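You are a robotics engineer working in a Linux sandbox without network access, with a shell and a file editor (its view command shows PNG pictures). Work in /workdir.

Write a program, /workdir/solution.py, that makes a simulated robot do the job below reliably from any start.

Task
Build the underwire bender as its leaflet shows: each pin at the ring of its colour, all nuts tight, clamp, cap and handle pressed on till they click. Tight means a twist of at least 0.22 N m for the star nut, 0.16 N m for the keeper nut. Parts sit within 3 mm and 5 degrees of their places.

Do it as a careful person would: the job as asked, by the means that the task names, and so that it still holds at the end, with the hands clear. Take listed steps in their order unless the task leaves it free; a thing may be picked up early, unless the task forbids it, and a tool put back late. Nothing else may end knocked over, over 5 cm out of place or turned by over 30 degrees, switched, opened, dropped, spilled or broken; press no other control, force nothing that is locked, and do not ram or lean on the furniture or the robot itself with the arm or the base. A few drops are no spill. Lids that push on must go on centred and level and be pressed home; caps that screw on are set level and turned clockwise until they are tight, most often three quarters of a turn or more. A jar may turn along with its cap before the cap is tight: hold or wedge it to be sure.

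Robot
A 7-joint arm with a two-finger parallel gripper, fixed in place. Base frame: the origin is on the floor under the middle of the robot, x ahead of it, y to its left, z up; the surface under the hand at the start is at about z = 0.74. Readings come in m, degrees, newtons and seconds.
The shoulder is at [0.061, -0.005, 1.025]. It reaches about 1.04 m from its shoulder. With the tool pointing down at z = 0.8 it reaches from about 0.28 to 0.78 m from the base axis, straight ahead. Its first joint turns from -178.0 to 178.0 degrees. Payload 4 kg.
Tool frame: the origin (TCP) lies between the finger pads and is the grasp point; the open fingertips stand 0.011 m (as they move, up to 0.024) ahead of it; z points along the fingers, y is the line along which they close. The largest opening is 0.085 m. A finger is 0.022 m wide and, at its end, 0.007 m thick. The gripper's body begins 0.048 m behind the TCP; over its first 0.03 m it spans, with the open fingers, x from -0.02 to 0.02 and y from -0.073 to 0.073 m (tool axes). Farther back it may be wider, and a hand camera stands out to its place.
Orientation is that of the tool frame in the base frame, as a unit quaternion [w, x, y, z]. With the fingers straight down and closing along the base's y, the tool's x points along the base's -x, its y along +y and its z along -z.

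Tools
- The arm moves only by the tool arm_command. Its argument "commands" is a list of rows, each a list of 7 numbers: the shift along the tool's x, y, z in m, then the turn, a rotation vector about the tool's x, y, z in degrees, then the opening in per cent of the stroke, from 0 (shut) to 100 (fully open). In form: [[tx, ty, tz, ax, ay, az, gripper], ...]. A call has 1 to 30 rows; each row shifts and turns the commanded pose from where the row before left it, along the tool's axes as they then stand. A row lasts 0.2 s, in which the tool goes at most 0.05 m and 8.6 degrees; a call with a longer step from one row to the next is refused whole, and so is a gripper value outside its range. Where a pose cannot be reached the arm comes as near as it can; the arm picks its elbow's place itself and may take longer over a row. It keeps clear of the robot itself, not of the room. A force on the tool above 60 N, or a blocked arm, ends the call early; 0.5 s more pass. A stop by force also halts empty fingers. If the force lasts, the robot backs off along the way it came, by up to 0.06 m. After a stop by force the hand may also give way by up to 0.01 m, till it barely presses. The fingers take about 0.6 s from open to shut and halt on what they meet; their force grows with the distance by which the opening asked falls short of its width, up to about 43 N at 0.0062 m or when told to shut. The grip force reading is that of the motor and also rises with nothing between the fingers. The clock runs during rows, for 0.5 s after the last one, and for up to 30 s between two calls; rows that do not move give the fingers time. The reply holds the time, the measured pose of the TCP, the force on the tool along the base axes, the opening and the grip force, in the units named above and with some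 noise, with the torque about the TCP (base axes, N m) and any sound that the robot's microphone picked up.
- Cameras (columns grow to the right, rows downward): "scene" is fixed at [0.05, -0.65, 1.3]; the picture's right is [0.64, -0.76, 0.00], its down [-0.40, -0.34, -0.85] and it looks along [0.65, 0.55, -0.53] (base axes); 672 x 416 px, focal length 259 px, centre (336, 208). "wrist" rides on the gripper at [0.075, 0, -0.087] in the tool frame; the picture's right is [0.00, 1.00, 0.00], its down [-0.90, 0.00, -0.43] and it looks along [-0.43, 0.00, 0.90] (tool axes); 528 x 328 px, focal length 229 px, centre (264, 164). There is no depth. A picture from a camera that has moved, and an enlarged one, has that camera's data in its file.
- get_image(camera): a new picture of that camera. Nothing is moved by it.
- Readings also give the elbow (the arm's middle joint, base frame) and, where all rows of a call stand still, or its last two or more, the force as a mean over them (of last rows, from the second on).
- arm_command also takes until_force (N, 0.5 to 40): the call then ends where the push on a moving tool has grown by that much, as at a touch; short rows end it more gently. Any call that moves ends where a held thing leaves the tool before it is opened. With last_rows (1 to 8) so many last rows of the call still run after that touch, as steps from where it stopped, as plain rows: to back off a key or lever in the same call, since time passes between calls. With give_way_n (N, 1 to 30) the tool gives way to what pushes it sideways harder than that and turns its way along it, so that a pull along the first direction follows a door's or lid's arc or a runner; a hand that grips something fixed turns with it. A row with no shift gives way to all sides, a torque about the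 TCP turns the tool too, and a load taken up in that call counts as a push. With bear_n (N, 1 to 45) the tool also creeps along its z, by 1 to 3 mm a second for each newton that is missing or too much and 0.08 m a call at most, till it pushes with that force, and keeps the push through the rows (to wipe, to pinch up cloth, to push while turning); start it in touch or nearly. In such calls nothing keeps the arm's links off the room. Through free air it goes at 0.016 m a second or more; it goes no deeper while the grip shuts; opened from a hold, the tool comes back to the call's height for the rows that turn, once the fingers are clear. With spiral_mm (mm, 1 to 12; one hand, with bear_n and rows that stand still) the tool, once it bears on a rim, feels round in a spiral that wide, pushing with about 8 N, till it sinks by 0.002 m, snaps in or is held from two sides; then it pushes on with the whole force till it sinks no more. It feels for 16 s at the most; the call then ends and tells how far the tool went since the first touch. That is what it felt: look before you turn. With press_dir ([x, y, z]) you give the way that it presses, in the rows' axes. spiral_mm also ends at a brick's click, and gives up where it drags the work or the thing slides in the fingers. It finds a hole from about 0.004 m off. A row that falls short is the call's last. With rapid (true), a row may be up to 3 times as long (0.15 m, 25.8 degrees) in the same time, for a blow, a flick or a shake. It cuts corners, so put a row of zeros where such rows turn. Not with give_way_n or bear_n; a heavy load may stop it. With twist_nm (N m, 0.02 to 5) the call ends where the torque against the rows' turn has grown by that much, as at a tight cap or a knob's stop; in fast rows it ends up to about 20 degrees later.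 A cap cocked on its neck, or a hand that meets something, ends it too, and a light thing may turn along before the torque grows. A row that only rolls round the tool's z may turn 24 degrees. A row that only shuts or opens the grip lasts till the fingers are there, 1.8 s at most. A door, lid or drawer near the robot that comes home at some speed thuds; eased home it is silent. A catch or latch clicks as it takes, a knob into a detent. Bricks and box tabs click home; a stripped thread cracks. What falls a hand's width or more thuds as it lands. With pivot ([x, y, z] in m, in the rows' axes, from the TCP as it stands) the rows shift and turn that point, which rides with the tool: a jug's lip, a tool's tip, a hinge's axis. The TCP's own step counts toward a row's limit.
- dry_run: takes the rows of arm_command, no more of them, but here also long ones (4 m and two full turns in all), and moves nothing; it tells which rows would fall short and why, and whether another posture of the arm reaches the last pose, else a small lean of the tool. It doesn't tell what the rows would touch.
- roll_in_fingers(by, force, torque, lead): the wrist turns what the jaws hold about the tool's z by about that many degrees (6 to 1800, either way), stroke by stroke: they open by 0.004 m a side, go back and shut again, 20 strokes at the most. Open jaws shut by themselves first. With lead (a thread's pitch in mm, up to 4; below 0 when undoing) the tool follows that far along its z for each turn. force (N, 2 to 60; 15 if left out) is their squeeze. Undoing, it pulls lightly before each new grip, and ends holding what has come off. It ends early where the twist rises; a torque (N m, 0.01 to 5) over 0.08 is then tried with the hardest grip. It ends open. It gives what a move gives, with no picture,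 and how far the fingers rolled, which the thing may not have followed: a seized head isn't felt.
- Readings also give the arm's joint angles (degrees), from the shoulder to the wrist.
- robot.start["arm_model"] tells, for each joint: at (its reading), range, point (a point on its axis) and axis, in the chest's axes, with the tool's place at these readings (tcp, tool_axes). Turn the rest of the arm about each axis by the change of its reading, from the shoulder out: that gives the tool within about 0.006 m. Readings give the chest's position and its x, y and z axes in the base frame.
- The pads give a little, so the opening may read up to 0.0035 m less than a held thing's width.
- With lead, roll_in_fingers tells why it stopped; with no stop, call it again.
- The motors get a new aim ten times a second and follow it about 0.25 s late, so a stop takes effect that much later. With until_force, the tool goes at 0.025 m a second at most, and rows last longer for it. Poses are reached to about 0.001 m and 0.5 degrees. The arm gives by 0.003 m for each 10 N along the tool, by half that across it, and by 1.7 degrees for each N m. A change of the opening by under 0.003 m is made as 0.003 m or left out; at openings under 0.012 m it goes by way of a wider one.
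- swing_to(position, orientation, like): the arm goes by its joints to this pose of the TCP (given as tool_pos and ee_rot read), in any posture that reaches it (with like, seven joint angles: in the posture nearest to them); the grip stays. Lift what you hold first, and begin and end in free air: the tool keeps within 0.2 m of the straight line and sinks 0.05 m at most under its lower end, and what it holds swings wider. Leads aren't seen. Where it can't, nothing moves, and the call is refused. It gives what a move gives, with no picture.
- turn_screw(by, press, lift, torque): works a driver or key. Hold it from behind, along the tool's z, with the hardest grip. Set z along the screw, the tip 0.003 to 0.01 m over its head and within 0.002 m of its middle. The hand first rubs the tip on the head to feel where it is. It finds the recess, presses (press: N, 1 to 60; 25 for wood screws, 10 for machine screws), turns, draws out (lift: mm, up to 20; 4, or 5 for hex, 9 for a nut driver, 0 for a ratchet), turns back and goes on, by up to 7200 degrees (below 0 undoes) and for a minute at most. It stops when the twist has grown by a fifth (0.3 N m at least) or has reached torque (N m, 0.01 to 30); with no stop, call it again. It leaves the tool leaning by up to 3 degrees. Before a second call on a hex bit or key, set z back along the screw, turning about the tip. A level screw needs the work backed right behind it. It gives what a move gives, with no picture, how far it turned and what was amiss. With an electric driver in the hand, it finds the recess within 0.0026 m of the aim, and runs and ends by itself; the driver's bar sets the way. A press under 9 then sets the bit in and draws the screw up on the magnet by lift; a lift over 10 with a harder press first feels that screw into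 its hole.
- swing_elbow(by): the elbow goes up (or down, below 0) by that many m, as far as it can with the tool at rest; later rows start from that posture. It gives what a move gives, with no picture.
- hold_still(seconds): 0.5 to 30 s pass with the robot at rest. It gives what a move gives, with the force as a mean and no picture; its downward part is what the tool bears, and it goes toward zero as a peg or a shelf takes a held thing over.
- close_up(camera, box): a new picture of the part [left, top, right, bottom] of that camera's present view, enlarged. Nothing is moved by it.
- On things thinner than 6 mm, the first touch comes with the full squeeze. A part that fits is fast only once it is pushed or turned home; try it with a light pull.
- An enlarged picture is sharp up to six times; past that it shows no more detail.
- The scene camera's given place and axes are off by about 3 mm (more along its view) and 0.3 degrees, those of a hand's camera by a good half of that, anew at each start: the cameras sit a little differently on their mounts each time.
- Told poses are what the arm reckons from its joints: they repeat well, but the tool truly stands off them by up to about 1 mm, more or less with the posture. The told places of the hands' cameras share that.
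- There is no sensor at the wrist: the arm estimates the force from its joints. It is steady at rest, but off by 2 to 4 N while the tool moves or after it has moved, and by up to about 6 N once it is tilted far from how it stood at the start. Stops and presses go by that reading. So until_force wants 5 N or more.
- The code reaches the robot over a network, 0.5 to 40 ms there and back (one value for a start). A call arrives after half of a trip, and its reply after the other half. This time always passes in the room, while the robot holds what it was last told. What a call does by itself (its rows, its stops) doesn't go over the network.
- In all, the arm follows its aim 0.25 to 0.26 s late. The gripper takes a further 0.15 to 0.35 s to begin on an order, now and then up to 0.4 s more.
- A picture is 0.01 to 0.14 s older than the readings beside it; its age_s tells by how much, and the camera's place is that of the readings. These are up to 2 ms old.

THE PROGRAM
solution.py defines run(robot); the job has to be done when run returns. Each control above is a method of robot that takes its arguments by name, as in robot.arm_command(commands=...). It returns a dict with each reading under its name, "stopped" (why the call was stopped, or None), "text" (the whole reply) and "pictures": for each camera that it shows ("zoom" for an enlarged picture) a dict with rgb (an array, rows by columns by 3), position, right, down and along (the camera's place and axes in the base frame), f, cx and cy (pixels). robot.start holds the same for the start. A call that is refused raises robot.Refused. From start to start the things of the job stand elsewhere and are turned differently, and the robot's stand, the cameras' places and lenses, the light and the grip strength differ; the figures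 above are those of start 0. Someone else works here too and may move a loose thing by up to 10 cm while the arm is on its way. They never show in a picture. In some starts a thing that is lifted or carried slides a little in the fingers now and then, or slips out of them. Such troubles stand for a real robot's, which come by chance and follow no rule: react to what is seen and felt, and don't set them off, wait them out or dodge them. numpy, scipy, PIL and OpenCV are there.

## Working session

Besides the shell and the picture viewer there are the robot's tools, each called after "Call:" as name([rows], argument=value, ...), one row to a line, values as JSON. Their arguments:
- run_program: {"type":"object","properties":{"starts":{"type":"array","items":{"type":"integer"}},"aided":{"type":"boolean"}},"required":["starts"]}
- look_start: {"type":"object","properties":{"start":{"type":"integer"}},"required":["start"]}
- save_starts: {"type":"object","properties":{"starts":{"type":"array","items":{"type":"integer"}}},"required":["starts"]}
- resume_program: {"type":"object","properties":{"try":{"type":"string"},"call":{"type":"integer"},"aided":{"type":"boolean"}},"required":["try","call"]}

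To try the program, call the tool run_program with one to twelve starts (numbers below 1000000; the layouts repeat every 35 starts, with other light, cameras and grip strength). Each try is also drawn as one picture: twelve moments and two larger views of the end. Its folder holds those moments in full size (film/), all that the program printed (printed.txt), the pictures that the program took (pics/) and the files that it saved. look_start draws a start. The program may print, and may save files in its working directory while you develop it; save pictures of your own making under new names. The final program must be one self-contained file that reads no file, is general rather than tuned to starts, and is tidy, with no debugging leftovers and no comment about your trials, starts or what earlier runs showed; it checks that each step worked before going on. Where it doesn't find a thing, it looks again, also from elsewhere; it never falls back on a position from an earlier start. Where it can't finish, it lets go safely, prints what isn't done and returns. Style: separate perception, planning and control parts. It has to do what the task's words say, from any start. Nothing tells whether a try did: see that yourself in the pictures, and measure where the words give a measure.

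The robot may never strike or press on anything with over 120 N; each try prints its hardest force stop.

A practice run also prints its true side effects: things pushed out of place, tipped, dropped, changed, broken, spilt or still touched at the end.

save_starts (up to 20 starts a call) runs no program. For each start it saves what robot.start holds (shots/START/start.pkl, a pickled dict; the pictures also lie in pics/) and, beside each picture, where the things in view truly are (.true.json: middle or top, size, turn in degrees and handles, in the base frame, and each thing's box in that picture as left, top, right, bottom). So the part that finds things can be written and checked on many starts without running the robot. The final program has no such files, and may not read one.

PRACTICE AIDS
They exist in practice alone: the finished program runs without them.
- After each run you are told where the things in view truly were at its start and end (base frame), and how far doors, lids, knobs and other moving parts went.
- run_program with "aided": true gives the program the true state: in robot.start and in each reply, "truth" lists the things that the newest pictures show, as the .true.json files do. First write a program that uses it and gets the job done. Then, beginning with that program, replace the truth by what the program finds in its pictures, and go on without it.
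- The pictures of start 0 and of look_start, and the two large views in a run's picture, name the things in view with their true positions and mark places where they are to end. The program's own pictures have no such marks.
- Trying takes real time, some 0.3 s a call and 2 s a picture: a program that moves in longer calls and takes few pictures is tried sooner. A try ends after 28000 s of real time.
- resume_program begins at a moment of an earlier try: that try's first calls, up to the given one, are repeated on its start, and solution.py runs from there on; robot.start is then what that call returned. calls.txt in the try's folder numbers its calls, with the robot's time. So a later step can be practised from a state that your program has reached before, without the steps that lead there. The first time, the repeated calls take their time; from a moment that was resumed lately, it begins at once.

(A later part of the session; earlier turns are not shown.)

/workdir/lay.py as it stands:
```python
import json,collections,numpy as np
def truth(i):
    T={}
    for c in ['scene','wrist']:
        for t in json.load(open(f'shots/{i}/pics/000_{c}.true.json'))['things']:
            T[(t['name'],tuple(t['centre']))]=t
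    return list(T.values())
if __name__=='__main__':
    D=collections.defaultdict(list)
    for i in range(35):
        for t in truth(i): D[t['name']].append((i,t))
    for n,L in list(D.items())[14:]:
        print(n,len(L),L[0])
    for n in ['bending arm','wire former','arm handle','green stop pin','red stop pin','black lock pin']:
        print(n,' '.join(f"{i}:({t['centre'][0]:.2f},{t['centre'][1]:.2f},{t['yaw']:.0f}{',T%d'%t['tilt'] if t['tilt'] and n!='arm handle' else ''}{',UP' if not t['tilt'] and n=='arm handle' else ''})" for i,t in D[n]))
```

```bash
cd /workdir; cat src/h_job.py
```

```text
# ======================================================================== the job

class Scout:
    """Takes the hand's camera round the bench to find the plate and the parts."""
    SURVEY = ((0.0, -0.02), (0.12, -0.15), (0.36, -0.15), (0.24, -0.02), (0.36, 0.11), (0.12, 0.11),
              (-0.12, 0.11), (-0.36, 0.11), (-0.24, -0.02), (-0.36, -0.15), (-0.12, -0.15))
    AROUND = ((0.0, 0.0), (0.09, -0.06), (0.09, 0.08), (-0.09, 0.08), (-0.09, -0.06))
    WHOLE = np.array([(-0.54, -0.27), (0.52, 0.32)])
    CLOSE_SCORE, EXAMINED_SCORE, CERTAIN_SCORE = 0.36, 0.34, 0.46

    def __init__(self, arm):
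        self.arm, self.searches, self.misses = arm, 0, 0
        self.bench = Bench(self._find_plate())
        self.planner = Planner(arm.reach, self.bench)

    def _find_plate(self):
        bearing = self.arm.reach.bearing(self.arm.pose[:3, 3])
        for swerve in (0.0, -30.0, 30.0, -60.0, 60.0):
            self.arm.stand_by(bearing + swerve, BENCH_HEIGHT)
            support, plate = find_plate(self.arm.look(), BENCH_HEIGHT)
            if support > 0.62:
                return plate
        raise Trouble("the base plate is not in sight")

    def _look_from(self, tools, point=None, span=None):
        views, self.arm.opening = [], STROKE
        for tool in tools:
            try:
                self.arm.glide(self.planner.route(self.arm.aim, tool, hand_boxes(STROKE)))
                views.append(self.arm.look(point, span))
                self.arm.ease_posture(self.bench.origin)
            except Trouble:
                self.arm.stand_by(self.arm.reach.bearing(self.bench.plate[:3, 3]), self.bench.z)
        if not views:
            raise Trouble("the camera cannot be brought there")
        return views

    def _look_at(self, spots, height):
        return self._look_from([tool for x, y in spots
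                                for tool in self.planner.viewpoints(carry(self.bench.origin, (x, y, 0.0)), height, 1)])

    def survey(self):
        """Maps the bench, and learns from the plate how the camera sits on the hand."""
        arm, bench = self.arm, self.bench
        views = self._look_at(self.SURVEY, 0.30)
        bench.base.pose = align(views, PLATE, bench.plate, on_bench(3.0 * MM, 1.0, 3.0 * MM))
        above = carry(bench.plate, (-0.02, -0.03, 0.12))
        tools = [frame(above, tool_rotation(arm.reach.bearing(above) + swerve)) for swerve in (-120, -40, 40, 120)]
        close = self._look_from([tool for tool in tools if arm.reach.slack([tool])[0] > 0.0])
        bench.base.pose, arm.mount = calibrate(views + close, bench.plate)
        bench.white = bench_colour(views, bench.plate)
        bench.find_rings(views + close)
        finder = Finder(views, bench, *self.WHOLE)
        bench.top = finder.bench_top()
        bench.find_missing(finder, tumbled=False)
        bench.clutter = finder.clutter()

    def search(self, part):
        """Looks for a lost part round the place where it was last seen, then all over the bench; each time from other places."""
        bench, offset = self.bench, 0.035 * turn("z", 137.0 * self.searches)[0, :2] * bool(self.searches)
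        areas = [(self.SURVEY + offset, 0.27, *self.WHOLE)]
        if part.last_seen is not None:
            centre = carry(inverse(bench.origin), part.last_seen)[:2]
            spots = np.clip(centre + offset + self.AROUND, (-0.42, -0.2), (0.4, 0.16))
            areas.insert(0, (spots, 0.22, centre - 0.17, centre + 0.17))
        self.searches += 1
        for spots, height, low, high in areas:
            views = self._look_at(spots, height)
            bench.recheck(views)
            finder = Finder([bench.account_for(view) for view in views], bench, low, high)
            for _ in range(3):
                bench.find_missing(finder, tumbled=True)
                if part.pose is None:
                    break
                finder.rule_out(part.name, part.middle)
                with contextlib.suppress(Trouble):
                    return self.examine(part)
        self.misses += 1
        raise Trouble(f"the {part.name} is nowhere in sight")

    def examine(self, part):
        """Makes out from close by and from several sides how a part lies, and whether it is the part at all."""
        bench, guess, reach = self.bench, Sighting(0.0, part.name, part.pose), 0.5 * part.shape.size.max() + 0.025
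        try:
            views = self._look_from(self.planner.viewpoints(part.middle, 0.13 + reach, 3), part.middle, 2.0 * reach)
        finally:
            part.pose = None
        centre = carry(inverse(bench.origin), guess.middle)[:2]
        finder = Finder([bench.account_for(view) for view in views], bench, centre - reach, centre + reach, close=True)
        seen = max(finder.sightings(part.name, True, guess.pose), key=bench.plausible)
        score = seen.score * (bench.plausible(seen) > 0.0)
        if score < self.CERTAIN_SCORE:
            bench.mistakes.append((part.name, guess.middle))
        else:
            part.last_seen = seen.middle
        if score < self.EXAMINED_SCORE:
            raise Trouble("it is not where it was seen")
        part.pose, part.doubtful = seen.pose, False

    def _close_look(self, part, pose, margin):
        view = self.arm.look(carry(pose, part.shape.middle), 1.15 * part.shape.size.max() + margin)
        return self.bench.screen(view, part)

    def inspect(self, part):
        """Makes sure from close by that a loose part is where it is thought to be, and refines its pose."""
        seen = refine(self._close_look(part, part.pose, 0.03), self.bench.white, part.name, part.pose)
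        if seen.score < self.CLOSE_SCORE:
            part.last_seen, part.pose = part.middle if part.last_seen is None else part.last_seen, None
            raise Trouble("it is not where it was seen")
        part.pose = seen.pose
        part.last_seen = part.middle

    def sight_hold(self, part, hold):
        """How a part sits in the fingers."""
        view = self.arm.look(carry(self.arm.pose @ hold, part.shape.middle), 1.1 * part.shape.size.max() + 0.02)
        hold, support = fit_hold(view, part.shape, hold)
        if support < 0.42:
            raise Trouble("it has shifted in the fingers")
        return hold

    def sight_seat(self, step, part, hold):
        """Where a step's part has to enter and where it has to end, as the camera sees it from this posture."""
        bench, view = self.bench, self.arm.look()

        def refit(thing, guess, freedom, pivot):
            bench.screen(view, thing).screens.append((part.shape, view.tool @ hold))
            pose = align([view], thing.shape, guess, freedom, 4.0, pivot)
            if edge_support([view], thing.shape, pose) < 0.45:
                raise Trouble(f"the {thing.name} is not where it should be")
            return pose

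        offset = refit(bench.base, bench.plate, on_bench(MM, 0.2, 0.5 * MM), bench.seat(step)[:3, 3]) @ inverse(bench.plate)
        if step.carrier or step.through:
            other = bench.seated(step.carrier or step.through)
            guess = offset @ other.pose
            other.pose = inverse(offset) @ refit(other, guess, on_bench(0.5 * MM, 1.5, 0.3 * MM), guess[:3, 3])
        seat = offset @ bench.seat(step)
        if not step.through:
            return seat[:3, 3], seat
        return np.append(carry(offset @ other.pose, np.array(step.seat) * MM)[:2], seat[2, 3]), seat

    def find_on_peg(self, part, step):
        """Looks for a part on the line of its seat, and tells whether it is there."""
        seat = self.bench.seat(step)
        view = self._close_look(part, seat, 0.05)
        freedom = on_bench(0.5 * MM, float(not part.is_round), MM)
        found = [rate([view], self.bench.white, part.name, shifted(seat, height * MM * UP), freedom, 4.0, CLOSE_SLACK)
                 for height in np.arange(0.0, step.entry + 2.0, 3.0)]
        least = max(self.CLOSE_SCORE, 0.9 * max(seen.score for seen in found))
        part.pose = next((seen.pose for seen in found if seen.score >= least), None)
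        part.last_seen = seat[:3, 3]
        return part.pose is not None


class Builder:
    """Carries out the leaflet's steps, checking each and trying again after a mishap."""
    ATTEMPTS, SEARCHES = 16, 5
    MOST_LEAN = {"loose": 45.0, "press": 10.0, "screw": 0.0}
    LIFT, LOOK_GAP = 26.0 * MM, 22.0 * MM
    TOUCH, MOST_PUSH = 8.0, 51.0

    def __init__(self, arm, scout):
        self.arm, self.scout, self.bench, self.planner = arm, scout, scout.bench, scout.planner
        self.part = self.move = self.dropped = None
        self.staged, self.clicks = [], 0

    def carry_out(self, step):
        self.staged, self.clicks, self.scout.misses = [], self.arm.clicks, 0
        for _ in range(self.ATTEMPTS):
            if self.scout.misses >= self.SEARCHES:
                break
            try:
                self.free_hand(step)
                if self._attempt(step):
                    return
            except MISHAPS as trouble:
                print(f"{step.name}: {trouble}; trying again")
        raise Trouble(f"the {step.name} could not be fitted")

    def _attempt(self, step):
        """One go at a step; False where it only got the part into a better position."""
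        part = next((part for part in self.bench.loose(step.name) if self._is_started(part, step)), None)
        tight = False
        if part is None:
            part, move, direct = self._choose(step)
            self._take(part, move)
            if not direct:
                self._set_down()
                self.staged.append(part)
                return False
            self._insert(step)
            tight = step.fit == "screw" and self._tighten(step)
            self._let_go(step)
        elif step.fit == "screw":
            self._grasp(part, self._move_to_seat(part, step))
            tight = self._tighten(step)
            self._let_go(step)
        if step.fit == "press" and self.arm.clicks == self.clicks:
            self._press(part, step)
        if self._height(part, step) > 2.5 * MM or (step.fit == "screw" and not tight):
            raise Trouble("it is not home yet")
        part.seated = True
        if part.is_round:
            part.pose = self.bench.seat(step)
        return True

    def _height(self, part, step):
        """How far a part stands over its seat; infinite unless it is on the seat's line."""
        if part.pose is None:
            return np.inf
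        offset = inverse(self.bench.seat(step)) @ part.pose
        askew = lean_of(offset) > 5.0 or (not part.is_round and abs(yaw_of(offset)) > 4.0)
        return np.inf if askew or np.linalg.norm(offset[:2, 3]) > 2.5 * MM else offset[2, 3]

    def _is_started(self, part, step):
        """Whether a part is already so far on its peg that it need not be taken off again."""
        return self._height(part, step) < (2.5 if step.fit == "loose" else step.entry / 2.0) * MM

    def _move_to_seat(self, part, step):
        rise, most_lean = step.entry * MM + self.LOOK_GAP, self.MOST_LEAN[step.fit]
        return self.planner.move(part, partial(self.planner.seating, part, self.bench.seat(step), rise, most_lean))

    def _locate(self, step):
        """The loose parts that a step may use. Whatever was dropped is looked for first, lest it lie in the way."""
        dropped, self.dropped, parts = self.dropped, None, self.bench.loose(step.name)
        if dropped is not None and dropped.pose is None:
            self.scout.search(dropped)
        if all(part.pose is None for part in parts):
            self.scout.search(parts[0])
        for part in parts:
            if part.pose is not None and part.doubtful:
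                self.scout.examine(part)
        return [part for part in parts if part.pose is not None]

    def _choose(self, step):
        """The part to take next and a move for it, and whether that move ends on the step's seat."""
        planner, parts = self.planner, self._locate(step)

        def others(found):
            return [part for part in found if part not in parts + self.staged]

        options = [(others(planner.shut_in(step)), False), (parts, True)]
        if sum(part in parts for part in self.staged) >= 3:
            options.append((others(planner.neighbours(self.bench.seat(step)[None, :3, 3], 0.09))[:2], False))
        for candidates, direct in options + [(parts, False), (others(planner.neighbours(parts[0].points, 0.035))[:2], False)]:
            moves = [(part, self._move_to_seat(part, step) if direct else planner.staging(part)) for part in candidates]
            moves = [(part, move, direct) for part, move in moves if move is not None]
            if moves:
                return min(moves, key=lambda choice: choice[1].cost)
        self._shove(parts[0])
        raise Trouble("the fingers could not get round it")

    def _shove(self, part):
        """Moves a part out of a tight place with the shut fingertips, if that can be done; it has to be found again."""
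        arm, shove = self.arm, self.planner.shove(part)
        try:
            if shove is not None:
                self.planner.failures.append((part, shove.start))
                arm.grip(0.0)
                self._travel(shifted(shove.start, HOVER * UP))
                if arm.feel_down(shove.start[2, 3] - 2.0 * MM * shove.drags, 6.0) < 5.0 * MM:
                    arm.sweep(shove.stroke, 8.0 * shove.drags)
                arm.rise(HOVER)
        finally:
            part.last_seen, part.pose = part.middle, None

    def _travel(self, goal):
        arm = self.arm
        boxes = hand_boxes(arm.width, arm.opening)
        if self.part is not None:
            boxes = np.vstack([hand_boxes(arm.width), load_box(self.part.shape, self.move.hold)])
        arm.glide(self.planner.route(arm.aim, goal, boxes, low=self.part is not None))

    def _grasp(self, part, move):
        arm, before = self.arm, part.pose
        if move is None:
            raise Trouble("the fingers cannot get at it")
        arm.opening = move.opening
        self._travel(shifted(move.pick, HOVER * UP))
        self.scout.inspect(part)
        if np.any(np.greater(gap_between(before, part.pose), (6.0 * MM, 6.0))):
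            raise Trouble("it has shifted")
        pick = part.pose @ inverse(before) @ move.pick
        arm.glide([shifted(pick, (HOVER - 5.0 * MM) * UP)], rest=0)
        is_down = any(arm.feel_down(pick[2, 3], self.TOUCH) < 2.0 * MM for _ in range(2))
        if is_down:
            arm.grip(0.0)
        if not is_down or not -4.5 * MM < arm.width - move.pinch.width * MM < 2.5 * MM:
            self.planner.failures.append((part, pick))
            part.pose = None
            arm.grip(move.opening)
            arm.glide([shifted(pick, HOVER * UP)], rest=0)
            raise Trouble("the fingers did not close on it" if is_down else "the fingers met something on the way down")
        goal = move.place @ move.hold
        move.hold = squared_up(inverse(arm.pose) @ part.pose, move.pinch)
        move.place = goal @ inverse(move.hold)
        self.part, self.move, part.pose = part, move, None

    def _take(self, part, move):
        self._grasp(part, move)
        self.arm.rise(self.LIFT)

    def _carry(self, rise):
        """Brings the held part over its goal, and plans anew if it has slid in the fingers."""
        arm, part, move = self.arm, self.part, self.move
        for _ in range(3):
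            if move.place is None:
                move.place = move.placing(move.pinch, move.hold)[1]
            if move.place is None:
                raise Trouble("it cannot be set down as it is held")
            self._travel(shifted(move.place, rise * UP))
            if not arm.holding:
                raise Trouble("it has slipped out")
            goal, before = move.place @ move.hold, move.hold
            move.hold = self.scout.sight_hold(part, before)
            slide = np.linalg.norm(carry(move.hold, part.shape.middle) - carry(before, part.shape.middle))
            move.place = goal @ inverse(move.hold) if slide < 2.5 * MM and gap_between(before, move.hold)[1] < 4.0 else None
            if move.place is not None:
                return
        raise Trouble("it keeps sliding in the fingers")

    def _set_down(self):
        arm, part, move = self.arm, self.part, self.move
        self._carry(0.03)
        arm.glide([shifted(move.place, 8.0 * MM * UP)], rest=0)
        arm.feel_down(move.place[2, 3] - 1.5 * MM, 6.0)
        self._open()
        part.pose = settled(part.shape, move.place @ move.hold, self.bench.z)
        part.doubtful = part.pose[2, 2] < 0.9 or lean_of(move.place @ move.hold) > 6.0
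        arm.rise(HOVER)

    def _open(self):
        self.arm.grip(max(self.move.opening, self.arm.width + 2.0 * MM))
        self.part.last_seen = carry(self.arm.pose @ self.move.hold, self.part.shape.middle)
        self.part = self.move = None

    def _insert(self, step):
        """Lowers the held part on to its peg or into its hole."""
        arm, part, move = self.arm, self.part, self.move
        rise = step.entry * MM + self.LOOK_GAP
        for _ in range(3):
            self._carry(rise)
            entry, seat = self.scout.sight_seat(step, part, move.hold)
            if part.is_round:
                seat = seat @ flat(0.0, 0.0, 0.0, yaw_of(inverse(seat) @ move.place @ move.hold))
            move.place = seat @ inverse(move.hold)
            if step.fit == "screw":
                if np.linalg.norm(move.hold[:2, 3]) > 1.8 * MM or lean_of(move.hold) < 176.5:
                    raise Trouble("it is not in line with the hand")
                rotation = tool_rotation(tool_angles(move.place)[0])
                move.place = frame(seat[:3, 3] - rotation @ move.hold[:3, 3], rotation)
            if self._lower(step, seat[:3, 3] - entry):
                return
            arm.glide([shifted(arm.aim, (move.place[2, 3] + rise - arm.aim[2, 3]) * UP)], rest=0)
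        raise Trouble("it does not go on")

    def _lower(self, step, sidestep):
        """Goes down by feel, with a sidestep once the tip is through a hole; tells whether the part got far enough."""
        arm, home = self.arm, self.move.place[2, 3]
        ready = shifted(self.move.place, (step.entry + 3.0) * MM * UP - sidestep)
        arm.glide([ready])
        arm.trim(ready)

        def sink(height, leeway):
            if arm.feel_down(home + height, self.TOUCH) > leeway and arm.holding:
                arm.spiral(3.0 * MM)
                arm.feel_down(home + height, self.TOUCH)
            if not arm.holding:
                raise Trouble("it has slipped out")
            return arm.pose[2, 3] - home - height < leeway

        if step.through:
            if not sink((step.entry - 12.0) * MM, 3.0 * MM):
                return False
            arm.trim(self.move.place)
        return sink(-MM, {"loose": 3.0, "press": step.entry / 2.0, "screw": step.entry + 3.0}[step.fit] * MM)

    def _tighten(self, step):
        """Screws the nut between the fingers down; tells whether the twist has risen well over the least asked for."""
        arm, lowest = self.arm, self.move.place[2, 3] - 5.0 * MM
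        for _ in range(8):
            turns = (arm.pose[2, 3] - lowest) / (step.lead * MM)
            stiff = arm.roll(np.clip(360.0 * turns, 90.0, 1800.0), step.lead, 1.5 * step.twist)
            if (stiff or turns < 0.5) and arm.wring(1.15 * step.twist, 2.3 * step.twist):
                return True
            if turns < 0.5:
                break
        return False

    def _let_go(self, step):
        """Opens the fingers, draws back and looks whether the part has stayed on."""
        arm, part = self.arm, self.part
        self._open()
        arm.rise(step.entry * MM + 0.035)
        if step.fit == "screw":
            arm.unwind()
        if not self.scout.find_on_peg(part, step):
            raise Trouble("it has not stayed on")

    def _press(self, part, step):
        """Pushes a part home with the shut fingertips."""
        arm, tool = self.arm, self.planner.pressing(part)
        if tool is None or not self._is_started(part, step):
            raise Trouble("it cannot be pressed as it stands")
        arm.grip(0.0)
        self._travel(shifted(tool, 12.0 * MM * UP))
        arm.feel_down(tool[2, 3] - 4.0 * MM, 6.0)
        arm.push_till_click(self.MOST_PUSH)
        arm.rise(0.04)
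        arm.grip(0.05)
        if not self.scout.find_on_peg(part, step) or arm.clicks == self.clicks:
            raise Trouble("it has not clicked")

    def free_hand(self, step):
        """Sets down or looks after whatever a mishap has left in the fingers, and eases the arm's posture."""
        arm, part, move = self.arm, self.part, self.move
        for placing in self.planner.parkings(part, arm.pose[:3, 3], part.name not in PINS) if part is not None else []:
            if self.part is not None and arm.holding:
                move.placing, move.place = placing, None
                with contextlib.suppress(Trouble):
                    self._set_down()
        if self.part is not None and arm.holding:
            self._lay_aside()
        if self.part is not None:
            self.dropped = part
            self._open()
            arm.rise(HOVER)
            if np.linalg.norm((part.last_seen - self.bench.seat(step)[:3, 3])[:2]) < 0.02:
                self.scout.find_on_peg(part, step)
        arm.ease_posture(self.bench.origin)

    def _lay_aside(self):
        """Lowers the hand over a free place till whatever it holds touches the bench."""
        arm = self.arm
        for _, spot in self.planner.spots(self.part, arm.pose[:3, 3])[:1]:
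            self._travel(frame(spot + 0.09 * UP, tool_rotation(arm.reach.bearing(spot))))
        arm.feel_down(self.bench.z, 6.0)


def run(robot):
    arm, builder, done = Arm(robot), None, 0
    try:
        scout = Scout(arm)
        scout.survey()
        builder = Builder(arm, scout)
        for step in STEPS:
            builder.carry_out(step)
            done += 1
        print("The bender is built.")
    except MISHAPS as trouble:
        print(f"Giving up: {trouble}. Not done: {', '.join(step.name for step in STEPS[done:])}.")
    try:
        if builder is not None:
            builder.free_hand(STEPS[min(done, len(STEPS) - 1)])
        arm.opening = STROKE
        arm.rise(0.08)
    except MISHAPS as trouble:
        print(f"The hand could not be drawn back further: {trouble}.")
```

```bash
cd /workdir; cat exp/plan.py; ls runs/034_start141 runs/034_start141/film; ls runs/034_start141/pics | tail -30; cat exp/log.py
```

```text
from exp.data import *
from exp.layouts import plate_of
from lay import truth
def world(i):
    P=plate_of(i); B=Bench(P); T=[t for t in truth(i) if t['name'] in PINCHES]
    B.top=carry(B.origin,[(-0.54,-0.215,0),(0.52,-0.215,0),(0.52,0.32,0),(-0.54,0.32,0)]); B.rings={'red stop pin':STOP_HOLES[3],'green stop pin':STOP_HOLES[1]}
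    B.parts[1].pose=B.origin@frame((-0.018,0.16,0.0035),turn('x',60)); B.parts[2].pose=B.origin@flat(0.1885,0.04,0)
    for t in T:
        p=[p for p in B.parts if p.name==t['name'] and p.pose is None]
        if p: p[0].pose=tpose(t)
    for n,y in (('red stop pin',0.084),('green stop pin',0.04)):
        p=B.loose(n)[0]
        if p.pose is None: p.pose=B.origin@flat(0.1885,y,0.023)
    return B
class A: pass
if __name__=='__main__':
  for i in (range(int(sys.argv[1]),35,2) if len(sys.argv)==2 else map(int,sys.argv[2:])):
    s=pickle.load(open(f'shots/{i}/start.pkl','rb')); reach=Reach(s); B=world(i); pl=Planner(reach,B); out=[]; t0=time.time()
    sc=A(); sc.bench=B; sc.planner=pl; b=Builder(None,sc)
    nv=sum(not pl.viewpoints(carry(B.origin,(x,y,0)),0.3,1) for x,y in Scout.SURVEY)
    if nv: out.append(f'{nv} views lacking')
    at=pl.viewpoints(carry(B.origin,(0,0,0)),0.3,1)[0]
    for step in STEPS:
        parts=[p for p in B.loose(step.name) if p.pose is not None]
        if not parts:
            p=B.loose(step.name)[0]
        else:
          note=''; b.staged=[]
          for k in range(5):
            try: p,m,direct=b._choose(step)
            except Trouble as e: note+=' FAIL'; p=parts[0]; break
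            try:
                pl.route(at,shifted(m.pick,HOVER*UP),hand_boxes(m.opening)); keep=p.pose; p.pose=None
                at=shifted(m.place,(step.entry*MM+0.022 if direct else 0.03)*UP)
                pl.route(shifted(m.pick,0.026*UP),at,np.vstack([hand_boxes(m.pinch.width*MM),load_box(p.shape,m.hold)]),True)
            except Trouble: note+=' NOROUTE'
            p.pose=m.place@m.hold if direct else settled(p.shape,m.place@m.hold,B.z); at=shifted(m.place,(step.entry*MM+0.035 if direct else 0.05)*UP)
            if not direct or m.cost>25: note+=(' ['+p.name+']' if p.name!=step.name else '')+' %s%.0f(%.0f,%.0f)'%('D' if direct else 'S' if p.pose[2,2]>0.9 else 'L',m.cost,tool_angles(m.pick)[1],tool_angles(m.place)[1])
            if direct: break
            b.staged.append(p)
          else: note+=' LOOP'
          if note and not (step.name=='arm handle' and note.count('(')<3 and note.upper()==note and 'O' not in note and 'F' not in note): out.append(step.name.split()[-1]+note)
        p=p if p.name==step.name else B.loose(step.name)[0]; p.pose=B.seat(step); p.seated=True
        if step.fit=='press':
            t=pl.pressing(p)
            if t is None or abs(tool_angles(t)[1])>1: out.append('press %s %s'%(step.name,t is not None and round(tool_angles(t)[1])))
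    print(i,'%.0fs'%(time.time()-t0),'; '.join(out),flush=True)
runs/034_start141:
calls.txt
film
film.png
pics
printed.txt
solution.py

runs/034_start141/film:
00_0s.png
01_18s.png
02_29s.png
03_42s.png
04_58s.png
05_98s.png
06_120s.png
07_137s.png
08_153s.png
09_170s.png
10_206s.png
11_240s.png
084_zoom.json
084_zoom.png
088_zoom.json
088_zoom.png
095_zoom.json
095_zoom.png
096_wrist.json
096_wrist.png
109_zoom.json
109_zoom.png
112_zoom.json
112_zoom.png
114_wrist.json
114_wrist.png
116_wrist.json
116_wrist.png
118_wrist.json
118_wrist.png
120_wrist.json
120_wrist.png
123_wrist.json
123_wrist.png
126_zoom.json
126_zoom.png
128_zoom.json
128_zoom.png
131_zoom.json
131_zoom.png
134_zoom.json
134_zoom.png
import pickle as _pickle, time as _time, functools as _ft, traceback as _tb, resource as _res
np.set_printoptions(precision=2, suppress=True, linewidth=200)
_S=dict(count=0,tag='',time=0,truth=None,bench=None,calls=0)
_f=open('log.txt','a')
def L(*a): print('%6.1f c%d'%(_S['time'],_S['calls']),*a,file=_f,flush=True)
_print=print
def print(*a,**k):
    _print(*a,**k)
    if not k: L('>>>',*a)
def _pf(p):
    b=_S['bench']; return np.round(carry(inverse(b.plate),p)*1e3,1) if b else p
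def _tr(name,near=None):
    t=_S['truth'] or []; t=t['things'] if isinstance(t,dict) else t
    t=[x for x in t if x['name']==name]
    if near is not None: t=sorted(t,key=lambda x:np.linalg.norm(x['centre']-near))[:1]
    return [(_pf(np.array(x['centre'])).tolist(),x['tilt'],x['yaw']) for x in t]
def wrap(cls,name,after=None,before=None):
    get=(lambda: globals()[name]) if cls is None else (lambda: getattr(cls,name)); old=get()
    def new(*a,**k):
        if before: before(*a,**k)
        r=old(*a,**k)
        if after: after(r,*a,**k)
        return r
    globals().__setitem__(name,new) if cls is None else setattr(cls,name,new)
def _called(r,arm,control,**k):
    _S['calls']+=1; _S['time']=r.get('time',_S['time']); arm.reply=r
    if r.get('pictures'): arm._picture=list(r['pictures'].values())[0]; _S['truth']=r.get('truth')
    odd={x:r[x] for x in r if x not in ('mean force','stopped','text','time','tool_pos','ee_rot','force','moment','grip_width','grasp_force','joint angles','elbow','truth','pictures','chest position','chest axes',"joints allow a turn about the tool's z of")}
    st=r.get('stopped')
    if st and 'changed by as much' in st: st=None
    odd={x:v for x,v in odd.items() if v!='' and not x.startswith('stopped in') and control!='swing_elbow'}
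    if odd or st or control in('swing_to',) or 'spiral_mm' in k: L('    !',control,'spiral'*('spiral_mm' in k),st or '',odd or '','j',np.round(arm.joints),'w %.1f'%(arm.width*1e3),'z %.1f'%(arm.pose[2,3]*1e3),'F',arm.force)
wrap(Arm,'call',_called)
def _looked(view,self,*a,**k):
    _S['count']+=1
    pic=dict(self._picture); pic['rgb']=cv2.imencode('.png',np.asarray(pic['rgb'])[...,::-1])[1].tobytes()
    b=_S['bench']
    _pickle.dump(dict(picture=pic,tool=self.pose,opening=self.width,mount=self.mount,truth=_S['truth'],time=_S['time'],extra=_S.get('extra'),parts=b and [(p.name,p.pose,p.seated) for p in b.parts]),open('v%03d_%s.pkl'%(_S['count'],_S['tag'].replace(' ','_')),'wb'))
    if _S['tag'] in('survey','search'): L('   view',_S['count'],np.round(self.joints))
wrap(Arm,'look',_looked)
def tag(t,extra=None): _S['tag']=t; _S['extra']=extra
def _state(name,b=None):
    B=_S['bench']; _pickle.dump(dict(parts=[(p.name,p.pose,p.seated,p.last_seen) for p in B.parts],white=B.white,top=B.top,rings=B.rings,clutter=B.clutter,mistakes=B.mistakes,mount=_S['arm'].mount,aim=_S['arm'].aim,opening=_S['arm'].opening,calls=_S['calls'],count=_S['count']),open(f'state_{name}.pkl','wb'))
def _inv(self):
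    out=[p.name+(' MISSING' if p.pose is None else ' %s lean %.0f'%(_pf(p.middle),lean_of(p.pose))) for p in self.bench.parts[1:] if not p.seated]
    L('  inventory','; '.join(out),'clutter',len(self.bench.clutter),'cpu %.0f'%_time.process_time(),'MB',_res.getrusage(0).ru_maxrss//1000)
wrap(Scout,'_find_plate',lambda r,s:L('plate',r[:3,3],round(yaw_of(r))),lambda s:tag('plate'))
def _sv(s): _S['bench']=s.bench; _S['arm']=s.arm; tag('survey')
wrap(Scout,'survey',lambda r,s:(_inv(s),L('  mount',(s.arm.mount-MOUNT)[:3,3]*1e3,'rings',[STOP_HOLES.index(h) for h in s.bench.rings.values()])),_sv)
wrap(Scout,'search',lambda r,s,p:L('  found',p.name,p.pose is not None and (_pf(p.middle),round(lean_of(p.pose))),'true',_tr(p.name),'lost',[x.name for x in s.bench.parts if x.pose is None]),lambda s,p:(tag('search'),L('  search',p.name,p.last_seen is not None and _pf(p.last_seen)),_state('search%03d'%_S['count'])))
_R=[]
_ex=Scout.examine
_X=[]
wrap(Finder,'sightings',lambda r,f,*a,**k:_X.__setitem__(slice(None),[(x.score,f.bench.plausible(x),x) for x in r]) if f.close else None)
def _examine(s,p):
    before=_S['tag']; tag('exam '+p.name,p.pose); old=p.pose; _X.clear(); _state('exam%03d'%_S['count']); t0=_time.process_time()
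    try: _ex(s,p)
    finally:
        tag(before); m=carry(old,p.shape.middle)
        L('  examined',_S['count'],p.name,'guess',_pf(m),round(lean_of(old)),'->',['%.2f/%.2f %s %d'%(a,b,_pf(x.middle),lean_of(x.pose)) for a,b,x in sorted(_X,key=lambda t:-t[1])[:2]],'true',_tr(p.name,m),'cpu %.0f'%(_time.process_time()-t0))
Scout.examine=_examine
wrap(None,'rate',lambda r,views,white,name,*a,**k:_R.append(r) if len(views)==1 and _S['tag'][:3] in('pre','pos') else None)
_ins=Scout.inspect
def _inspect(s,part):
    tag('pre '+part.name,part.pose); _R.clear(); old=part.pose
    try: _ins(s,part)
    finally: L('  inspect',_S['count'],'%.2f/%d'%(max(r.score for r in _R),len(_R)),(max(_R,key=lambda r:r.score).pose-old)[:3,3]*1e3,'%.1f deg'%gap_between(max(_R,key=lambda r:r.score).pose,old)[1],'at',_pf(carry(old,part.shape.middle)),'true',_tr(part.name,carry(old,part.shape.middle)))
Scout.inspect=_inspect
wrap(Scout,'sight_hold',None,lambda s,p,h:tag('hand '+p.name,h))
wrap(None,'fit_hold',lambda r,v,sh,h:L('  hold',_S['count'],'%.2f'%r[1],(carry(r[0],sh.middle)-carry(h,sh.middle))*1e3,np.degrees(Rotation.from_matrix(r[0][:3,:3]@h[:3,:3].T).as_rotvec()),'w %.1f'%(v.opening*1e3)))
wrap(Scout,'sight_seat',lambda r,s,step,p,h:L('  seat',_S['count'],(r[1]-s.bench.seat(step))[:3,3]*1e3,'entry',(r[0]-r[1][:3,3])*1e3),lambda s,step,p,h:tag('wide '+p.name,h))
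wrap(Scout,'find_on_peg',lambda r,s,p,step:L('  on peg',_S['count'],r,' '.join('%.2f'%x.score for x in _R),r and (inverse(s.bench.seat(step))@p.pose)[:3,3]*1e3,r and 'yaw %.1f'%yaw_of(inverse(s.bench.seat(step))@p.pose),'true',_tr(p.name,s.bench.seat(step)[:3,3])),lambda s,p,step:(tag('post '+p.name),_R.clear()))
wrap(Builder,'carry_out',None,lambda s,step:(L('STEP',STEPS.index(step),step.name),_state('step%02d'%STEPS.index(step))))
wrap(Builder,'_choose',lambda r,s,step:L(' choose',r[0].name,_pf(r[0].middle),'direct' if r[2] else 'stage to %s lean %.0f'%(_pf(r[1].place[:3,3]),lean_of(r[1].place@r[1].hold)),'cost %.1f'%r[1].cost,np.round(tool_angles(r[1].pick)),np.round(tool_angles(r[1].place)),'pinch',r[1].pinch.width))
wrap(Builder,'_grasp',lambda r,s,p,m:L('  grasped w %.1f'%(s.arm.width*1e3),'j',np.round(s.arm.joints)))
wrap(Arm,'feel_down',lambda r,s,z,f:L('   down left %.1f'%(r*1e3),'touch' if s.stopped else '','F',s.force))
wrap(Builder,'_lower',lambda r,s,step,side:L('  lowered',r,(s.arm.pose-s.move.place)[:3,3]*1e3,'j',np.round(s.arm.joints)))
_pk=[0]
def _follow(r,s,*a,**k): _pk[0]=max(_pk[0],s.force[2])
wrap(Arm,'follow',_follow)
wrap(Arm,'push_till_click',lambda r,s,m:L('  pushed',r,'%.0f N'%_pk[0]),lambda s,m:_pk.__setitem__(0,0))
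_tw=[]
wrap(Arm,'_twist_after',lambda r,s,d:_tw.append(r))
wrap(Arm,'wring',lambda r,s,a,b:L('  wring',r,'idle',np.array(_tw[:3]),np.array(_tw[3:])-np.mean(_tw[:3])),lambda s,a,b:_tw.clear())
wrap(Builder,'_tighten',lambda r,s,step:L('  tighten',r,(s.arm.pose-s.move.place)[:3,3]*1e3))
_run=run
def run(robot):
    try: _run(robot)
    except Exception: L(_tb.format_exc()[-900:]); _print("CRASH")
    finally: L('END cpu %.0f'%_time.process_time(),'MB',_res.getrusage(0).ru_maxrss//1000)
def _guard(cls,name):
    old=getattr(cls,name)
    def new(*a,**k):
        try: return old(*a,**k)
        except Trouble: raise
        except Exception: L('#### EXC',_tb.format_exc()[-700:]); raise
    setattr(cls,name,new)
for _c,_n in((Builder,'_attempt'),(Builder,'free_hand'),(Scout,'survey')): _guard(_c,_n)
wrap(Planner,'shove',lambda r,s,p:L('  shove',p.name,_pf(p.middle),r and ('drag' if r.drags else 'push',r.stroke@s.bench.plate[:3,:3]*1e3,'from',_pf(r.start[:3,3]),np.round(tool_angles(r.start)),round(r.cost))))
wrap(Arm,'sweep',lambda r,s,*a:L('  swept to',_pf(s.pose[:3,3]),s.stopped,'F',s.force))
```

View /workdir/runs/034_start141/film.png

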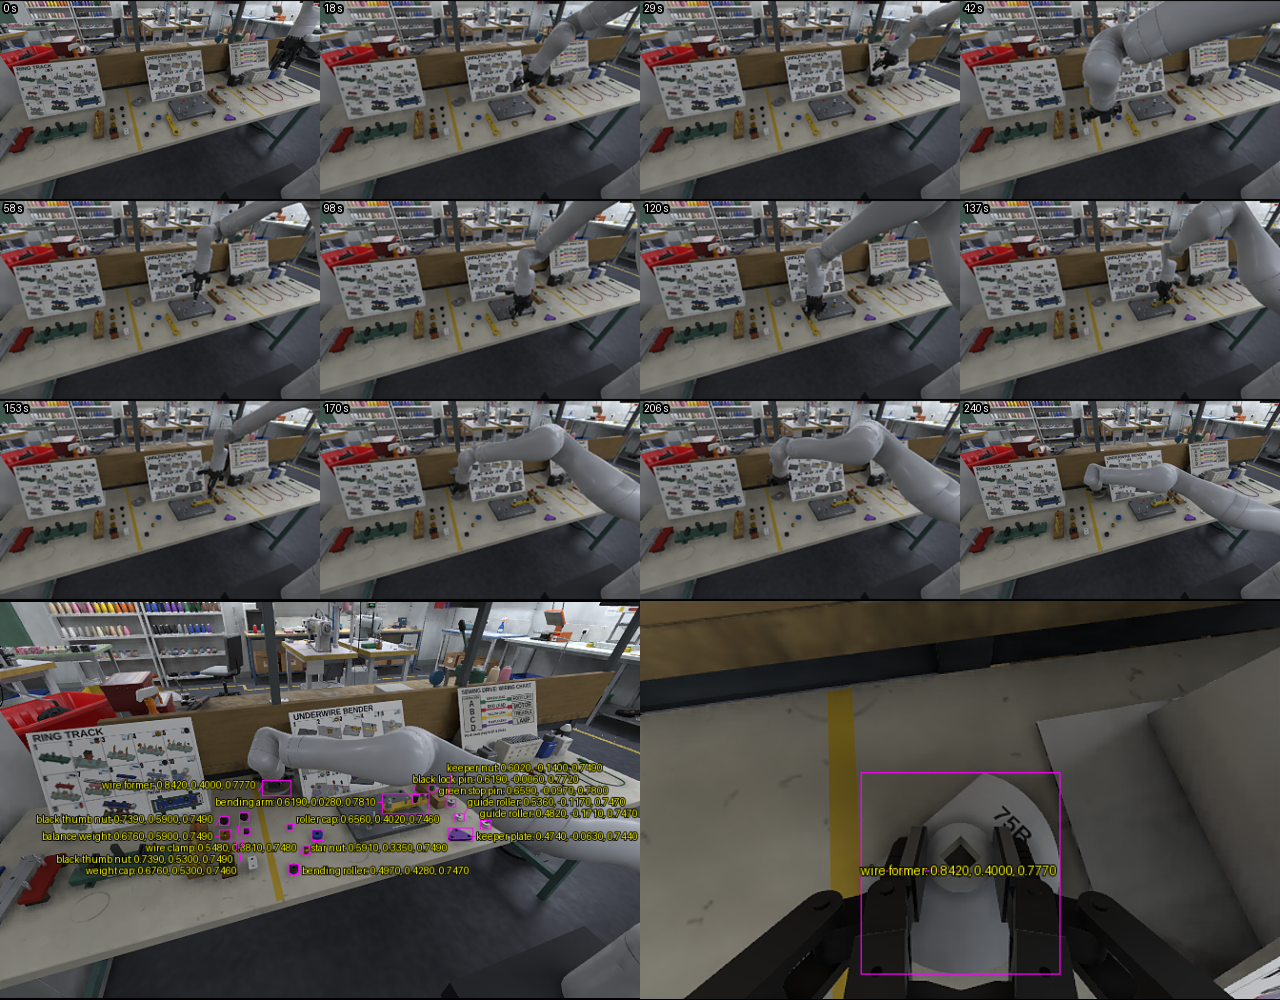

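```bash
cd /workdir; cat runs/034_start141/pics/134_zoom.json; echo; cat runs/034_start141/pics/131_zoom.json; echo; cat exp/sub.py; cat exp/data.py | head -40; cat exp/mc.py
```

```text
{"position": [0.8349, 0.409, 0.9393], "right": [-0.1751, -0.9846, -0.0016], "down": [-0.9284, 0.1656, -0.3326], "along": [0.3278, -0.0567, -0.943], "f": 412.6, "cx": 245.8, "cy": 40.4, "age_s": 0.023}
{"position": [0.7019, 0.3986, 0.9954], "right": [0.0001, -1.0, -0.004], "down": [-0.8683, 0.0019, -0.4959], "along": [0.4959, 0.0036, -0.8683], "f": 620.8, "cx": 264.3, "cy": 165.0, "age_s": 0.023}
def sub(f,a,b,n=1):
    f='/workdir/src/'+[x for x in __import__('os').listdir('/workdir/src') if x.startswith(f+'_')][0] if len(f)==1 else f
    s=open(f).read(); assert s.count(a)>=1,(f,a); assert n!=1 or s.count(a)==1,(f,a,s.count(a)); open(f,'w').write(s.replace(a,b))
def span(f,a,b,new):
    f='/workdir/src/'+[x for x in __import__('os').listdir('/workdir/src') if x.startswith(f+'_')][0] if len(f)==1 else f
    s=open(f).read(); assert s.count(a)==1,(a,s.count(a)); i=s.index(a); j=s.index(b,i+1) if b else len(s); open(f,'w').write(s[:i]+new+s[j:])
from dev import *
import os
RUNS=sorted([os.path.basename(r) for r in glob.glob('runs/010_start*')+glob.glob('runs/018_start*')],key=lambda r:int(r.split('start')[1]))
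def survey(run):
    f=f'runs/{run}/cal.pkl'
    if not os.path.exists(f):
        P=pickle.load(open(f'runs/{run}/plate.pkl','rb'))['plate']
        pickle.dump(calibrate(loads(run,'survey')+loads(run,'hand'),P),open(f,'wb'))
    plate,mount=pickle.load(open(f,'rb'))
    V=loads(run,'survey',mount); T={}
    for v in V+loads(run,'hand',mount):
        for t in v.truth: T[(t['name'],tuple(t['centre']))]=t
    return V,plate,mount,list(T.values())
def tpose(t,plate=None):
    sh=SHAPES[t['name']]
    R=turn('z',t['yaw']-105)@turn('y',t['tilt']) if t['tilt']>60 else turn('z',t['yaw'])
    return frame(np.array(t['centre'])-R@sh.middle,R)
from exp.plan import *
rng=np.random.default_rng(int(sys.argv[1])); T0=time.time(); n=ok=0; fails=[]
while n<int(sys.argv[2]):
    i=int(rng.integers(35)); k=int(rng.integers(17)); step=STEPS[k]
    if not SHAPES[step.name].is_round: continue
    s=pickle.load(open(f'shots/{i}/start.pkl','rb')); reach=Reach(s); B=world(i); pl=Planner(reach,B)
    sc=A(); sc.bench=B; sc.planner=pl; b=Builder(None,sc)
    for st in STEPS[:k]:
        p=B.loose(st.name)[0]; p.pose=B.seat(st); p.seated=True
    L=B.loose(step.name); p=L[0]
    if p.pose is None: continue
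    for q in L[1:]: B.parts.remove(q)
    a=p.middle; z=B.seat(step)[:3,3]; p.pose=None; tree=cKDTree(B.obstacles())
    at=pf(B,a+(z-a)*rng.uniform(0,1.1))/1e3+rng.normal(size=3)*0.03
    onplate=(-0.135<at[0]<0.105 and -0.077<at[1]<0.089); rests=attitudes(step.name,True); 
    rest=rests[1] if rng.random()<0.6 else rests[0] if step.name not in PINS+('arm handle',) else rests[1]
    if abs(rest[2,2])>0.9 and len(rests)>2 and rng.random()<0.4: rest=rests[2]
    yaw=rng.uniform(0,360); d=turn('z',yaw+90)[:,0]; far=rng.uniform(0,0.25) if abs(rest[2,2])<0.5 else rng.uniform(0,0.03); pose=None; hit=False
    for r in np.arange(0,far+1e-6,0.002):
        q=at+r*d
        if onplate and not(-0.142<q[0]<0.112 and -0.084<q[1]<0.096): onplate=False; pose=None; continue
        P=B.origin@flat(q[0],q[1],0.016*onplate,yaw)@rest; W=carry(P,p.shape.surface); W=W[W[:,2]>W[:,2].min()+0.003]
        inside=any(o.shape.contains(carry(inverse(o.pose),W),0).any() for o in B.located())
        if inside or tree.query(W,distance_upper_bound=0.001)[0].min()<0.001:
            if pose is not None: hit=True; break
            continue
        pose=P
    if pose is None or inset(B.top,pose[:3,3])<0.005: continue
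    p.pose=pose; where=pf(B,p.middle); note=''; b.staged=[]; t0=time.time()
    if pl._ease(p,B.obstacles(p))<30: n+=1; ok+=1; continue
    def shove(q):
        global note
        t1=time.time(); sh=pl.shove(q)
        if sh is None: note+=' FAIL'; return
        pl.failures.append((q,sh.start))
        note+=' %s%s(%.0f,t%.0f,%.0fs)'%('DRAG' if sh.drags else 'PUSH',(sh.stroke@B.plate[:3,:3]*1e3)[:2].round(),sh.cost,tool_angles(sh.start)[1],time.time()-t1); q.pose=shifted(q.pose,sh.stroke)
        m=pf(B,q.middle)
        if not(-142<m[0]<112 and -84<m[1]<96): q.pose=settled(q.shape,q.pose,B.z)
    b._shove=shove
    for _ in range(9):
        try: q,m,direct=b._choose(step)
        except Trouble:
            if 'FAIL' in note: break
            continue
        note+=' '+('' if q is p else '['+q.name+']')+('D' if direct else 'S')+'%.0f'%m.cost
        if direct: break
        q.pose=settled(q.shape,m.place@m.hold,B.z); b.staged.append(q)
    else: note+=' LOOP'
    n+=1; good='FAIL' not in note and 'LOOP' not in note; ok+=good
    if not good or 'PUSH' in note or 'DRAG' in note: print(i,step.name,where,'lean %.0f'%lean_of(pose),'yaw %.0f'%yaw,'hit'*hit,note,'%.0fs'%(time.time()-t0),flush=True)
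print(ok,'of',n)
```

```bash
cd /workdir; ls -d runs/*_start1 runs/*_start36 runs/*_start71 runs/*_start106 2>/dev/null; for d in runs/*_start1 runs/*_start36 runs/*_start71; do ls $d | grep state_step0[0-4] | tr '\n' ' '; echo $d; done; cat dev.py | head -60
```

```text
runs/002_start1
runs/018_start1
runs/025_start36
runs/029_start71
runs/002_start1
runs/018_start1
state_step00.pkl state_step01.pkl state_step02.pkl state_step03.pkl state_step04.pkl runs/025_start36
state_step00.pkl state_step01.pkl state_step02.pkl state_step03.pkl state_step04.pkl runs/029_start71
import glob, json, pickle, sys, time
from PIL import Image
def _load():
    return '\n'.join(open(f).read() for f in sorted(glob.glob('/workdir/src/[a-z]_*.py')))
exec(compile(_load(),'src','exec'),globals())
def pic(path):
    if path.endswith('.png'): path=path[:-4]
    d=json.load(open(path+'.json')); d['rgb']=np.array(Image.open(path+'.png').convert('RGB')); return d
def toolpose(d):
    q=d['ee_rot']; return frame(d['tool_pos'],Rotation.from_quat([*q[1:],q[0]]).as_matrix())
def draw(view,items,scale=1,crop=None):
    im=cv2.resize(view.rgb.astype(np.uint8),None,fx=scale,fy=scale,interpolation=cv2.INTER_CUBIC)
    for k,(shape,pose) in enumerate(items):
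        p,t=visible_edges(view,shape,pose,5.0/scale)
        for u in view.project(carry(pose,p)):
            x,y=np.round((u+0.5)*scale-0.5).astype(int)
            im[max(y,0):y+1,max(x,0):x+1]=[(0,255,0),(255,0,255),(0,255,255)][k%3]
    return im
def sheet(ims,out,cols=3):
    h=max(i.shape[0] for i in ims); w=max(i.shape[1] for i in ims)
    W=np.zeros((h*((len(ims)+cols-1)//cols),w*cols,3),np.uint8)
    for k,i in enumerate(ims): W[(k//cols)*h:(k//cols)*h+i.shape[0],(k%cols)*w:(k%cols)*w+i.shape[1]]=i
    Image.fromarray(W).save(out)
def ortho(view,pose,z,x0,x1,y0,y1,s,grid=10):
    xs=np.arange(x0,x1,1/s); ys=np.arange(y1,y0,-1/s)
    X,Y=np.meshgrid(xs,ys)
    P=carry(pose,np.dstack([X,Y,np.full_like(X,z)])*MM)
    im=sample(view.rgb,view.project(P)).clip(0,255).astype(np.uint8).copy()
    if grid:
        for x in range(int(np.ceil(x0/grid))*grid,int(x1),grid):
            c=int(round((x-x0)*s)); im[::4,c]=(0,255,255); cv2.putText(im,str(x),(c+1,10),0,0.35,(255,255,0))
        for y in range(int(np.ceil(y0/grid+1e-6))*grid,int(y1),grid):
            c=int(round((y1-y)*s)); im[c,::4]=(0,255,255); cv2.putText(im,str(y),(1,c-1),0,0.35,(255,255,0))
    return im
def raw_edges(shape,eye,step):
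    found=[p for s in shape.solids for p in s.edges(eye,step)]
    return np.vstack([p for p,_ in found]),np.vstack([t for _,t in found])
def parfit(groups,build,P,sig,poses,psig=(1e-3,1e-3,1e-3,5e-3,5e-3,5e-3),widths=(6,4,3,2,1.5,1.2,1.2),common=(3e-3,3e-3,3e-3,0,0,0.03)):
    """groups: lists of views that share a pose; P params (mm); sig dict of free ones"""
    names=list(sig); P=dict(P); poses=list(poses); n=len(names); G=len(groups)
    spread=np.array([sig[k] for k in names]+list(psig)*G+[max(c,1e-9) for c in common]); moved=np.zeros(len(spread))
    for w in widths:
        shape=build(P); alts=[build({**P,k:P[k]+1e-4}) for k in names]; M=[]
        for g,views in enumerate(groups):
            pose=poses[g]
            for v in views:
                eye=carry(inverse(pose),v.eye); step=3.01*v.pixel_size(carry(pose,shape.middle))
                p,t=raw_edges(shape,eye,step); ok=~shape.blocks(p,eye)&v.shows(carry(pose,p))
                if ok.sum()<5: continue
                W=carry(pose,p[ok]); px,nr=image_normals(v,W,t[ok]@pose[:3,:3].T)
                Jm=motion_jacobian(v,W,nr,pose[:3,3]); J=np.zeros((ok.sum(),len(spread)))
                J[:,n+6*g:n+6*g+6]=Jm; J[:,-6:]=Jm
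                for i,a in enumerate(alts):
                    q,_=raw_edges(a,eye,step)
                    if q.shape==p.shape: J[:,i]=(((q-p)[ok]@pose[:3,:3].T)*Jm[:,:3]).sum(1)/1e-4
                M.append((J,*edge_peaks(v,px,nr,2.5*w+1)))
        st=settle(M,spread,moved,np.geomspace(w,max(w/1.5,0.8),5)); moved+=st
        for i,k in enumerate(names): P[k]+=st[i]
        poses=[nudged(poses[g],st[n+6*g:n+6*g+6]+st[-6:],poses[g][:3,3]) for g in range(G)]
    print({k:round(float(P[k]),2) for k in names})
```

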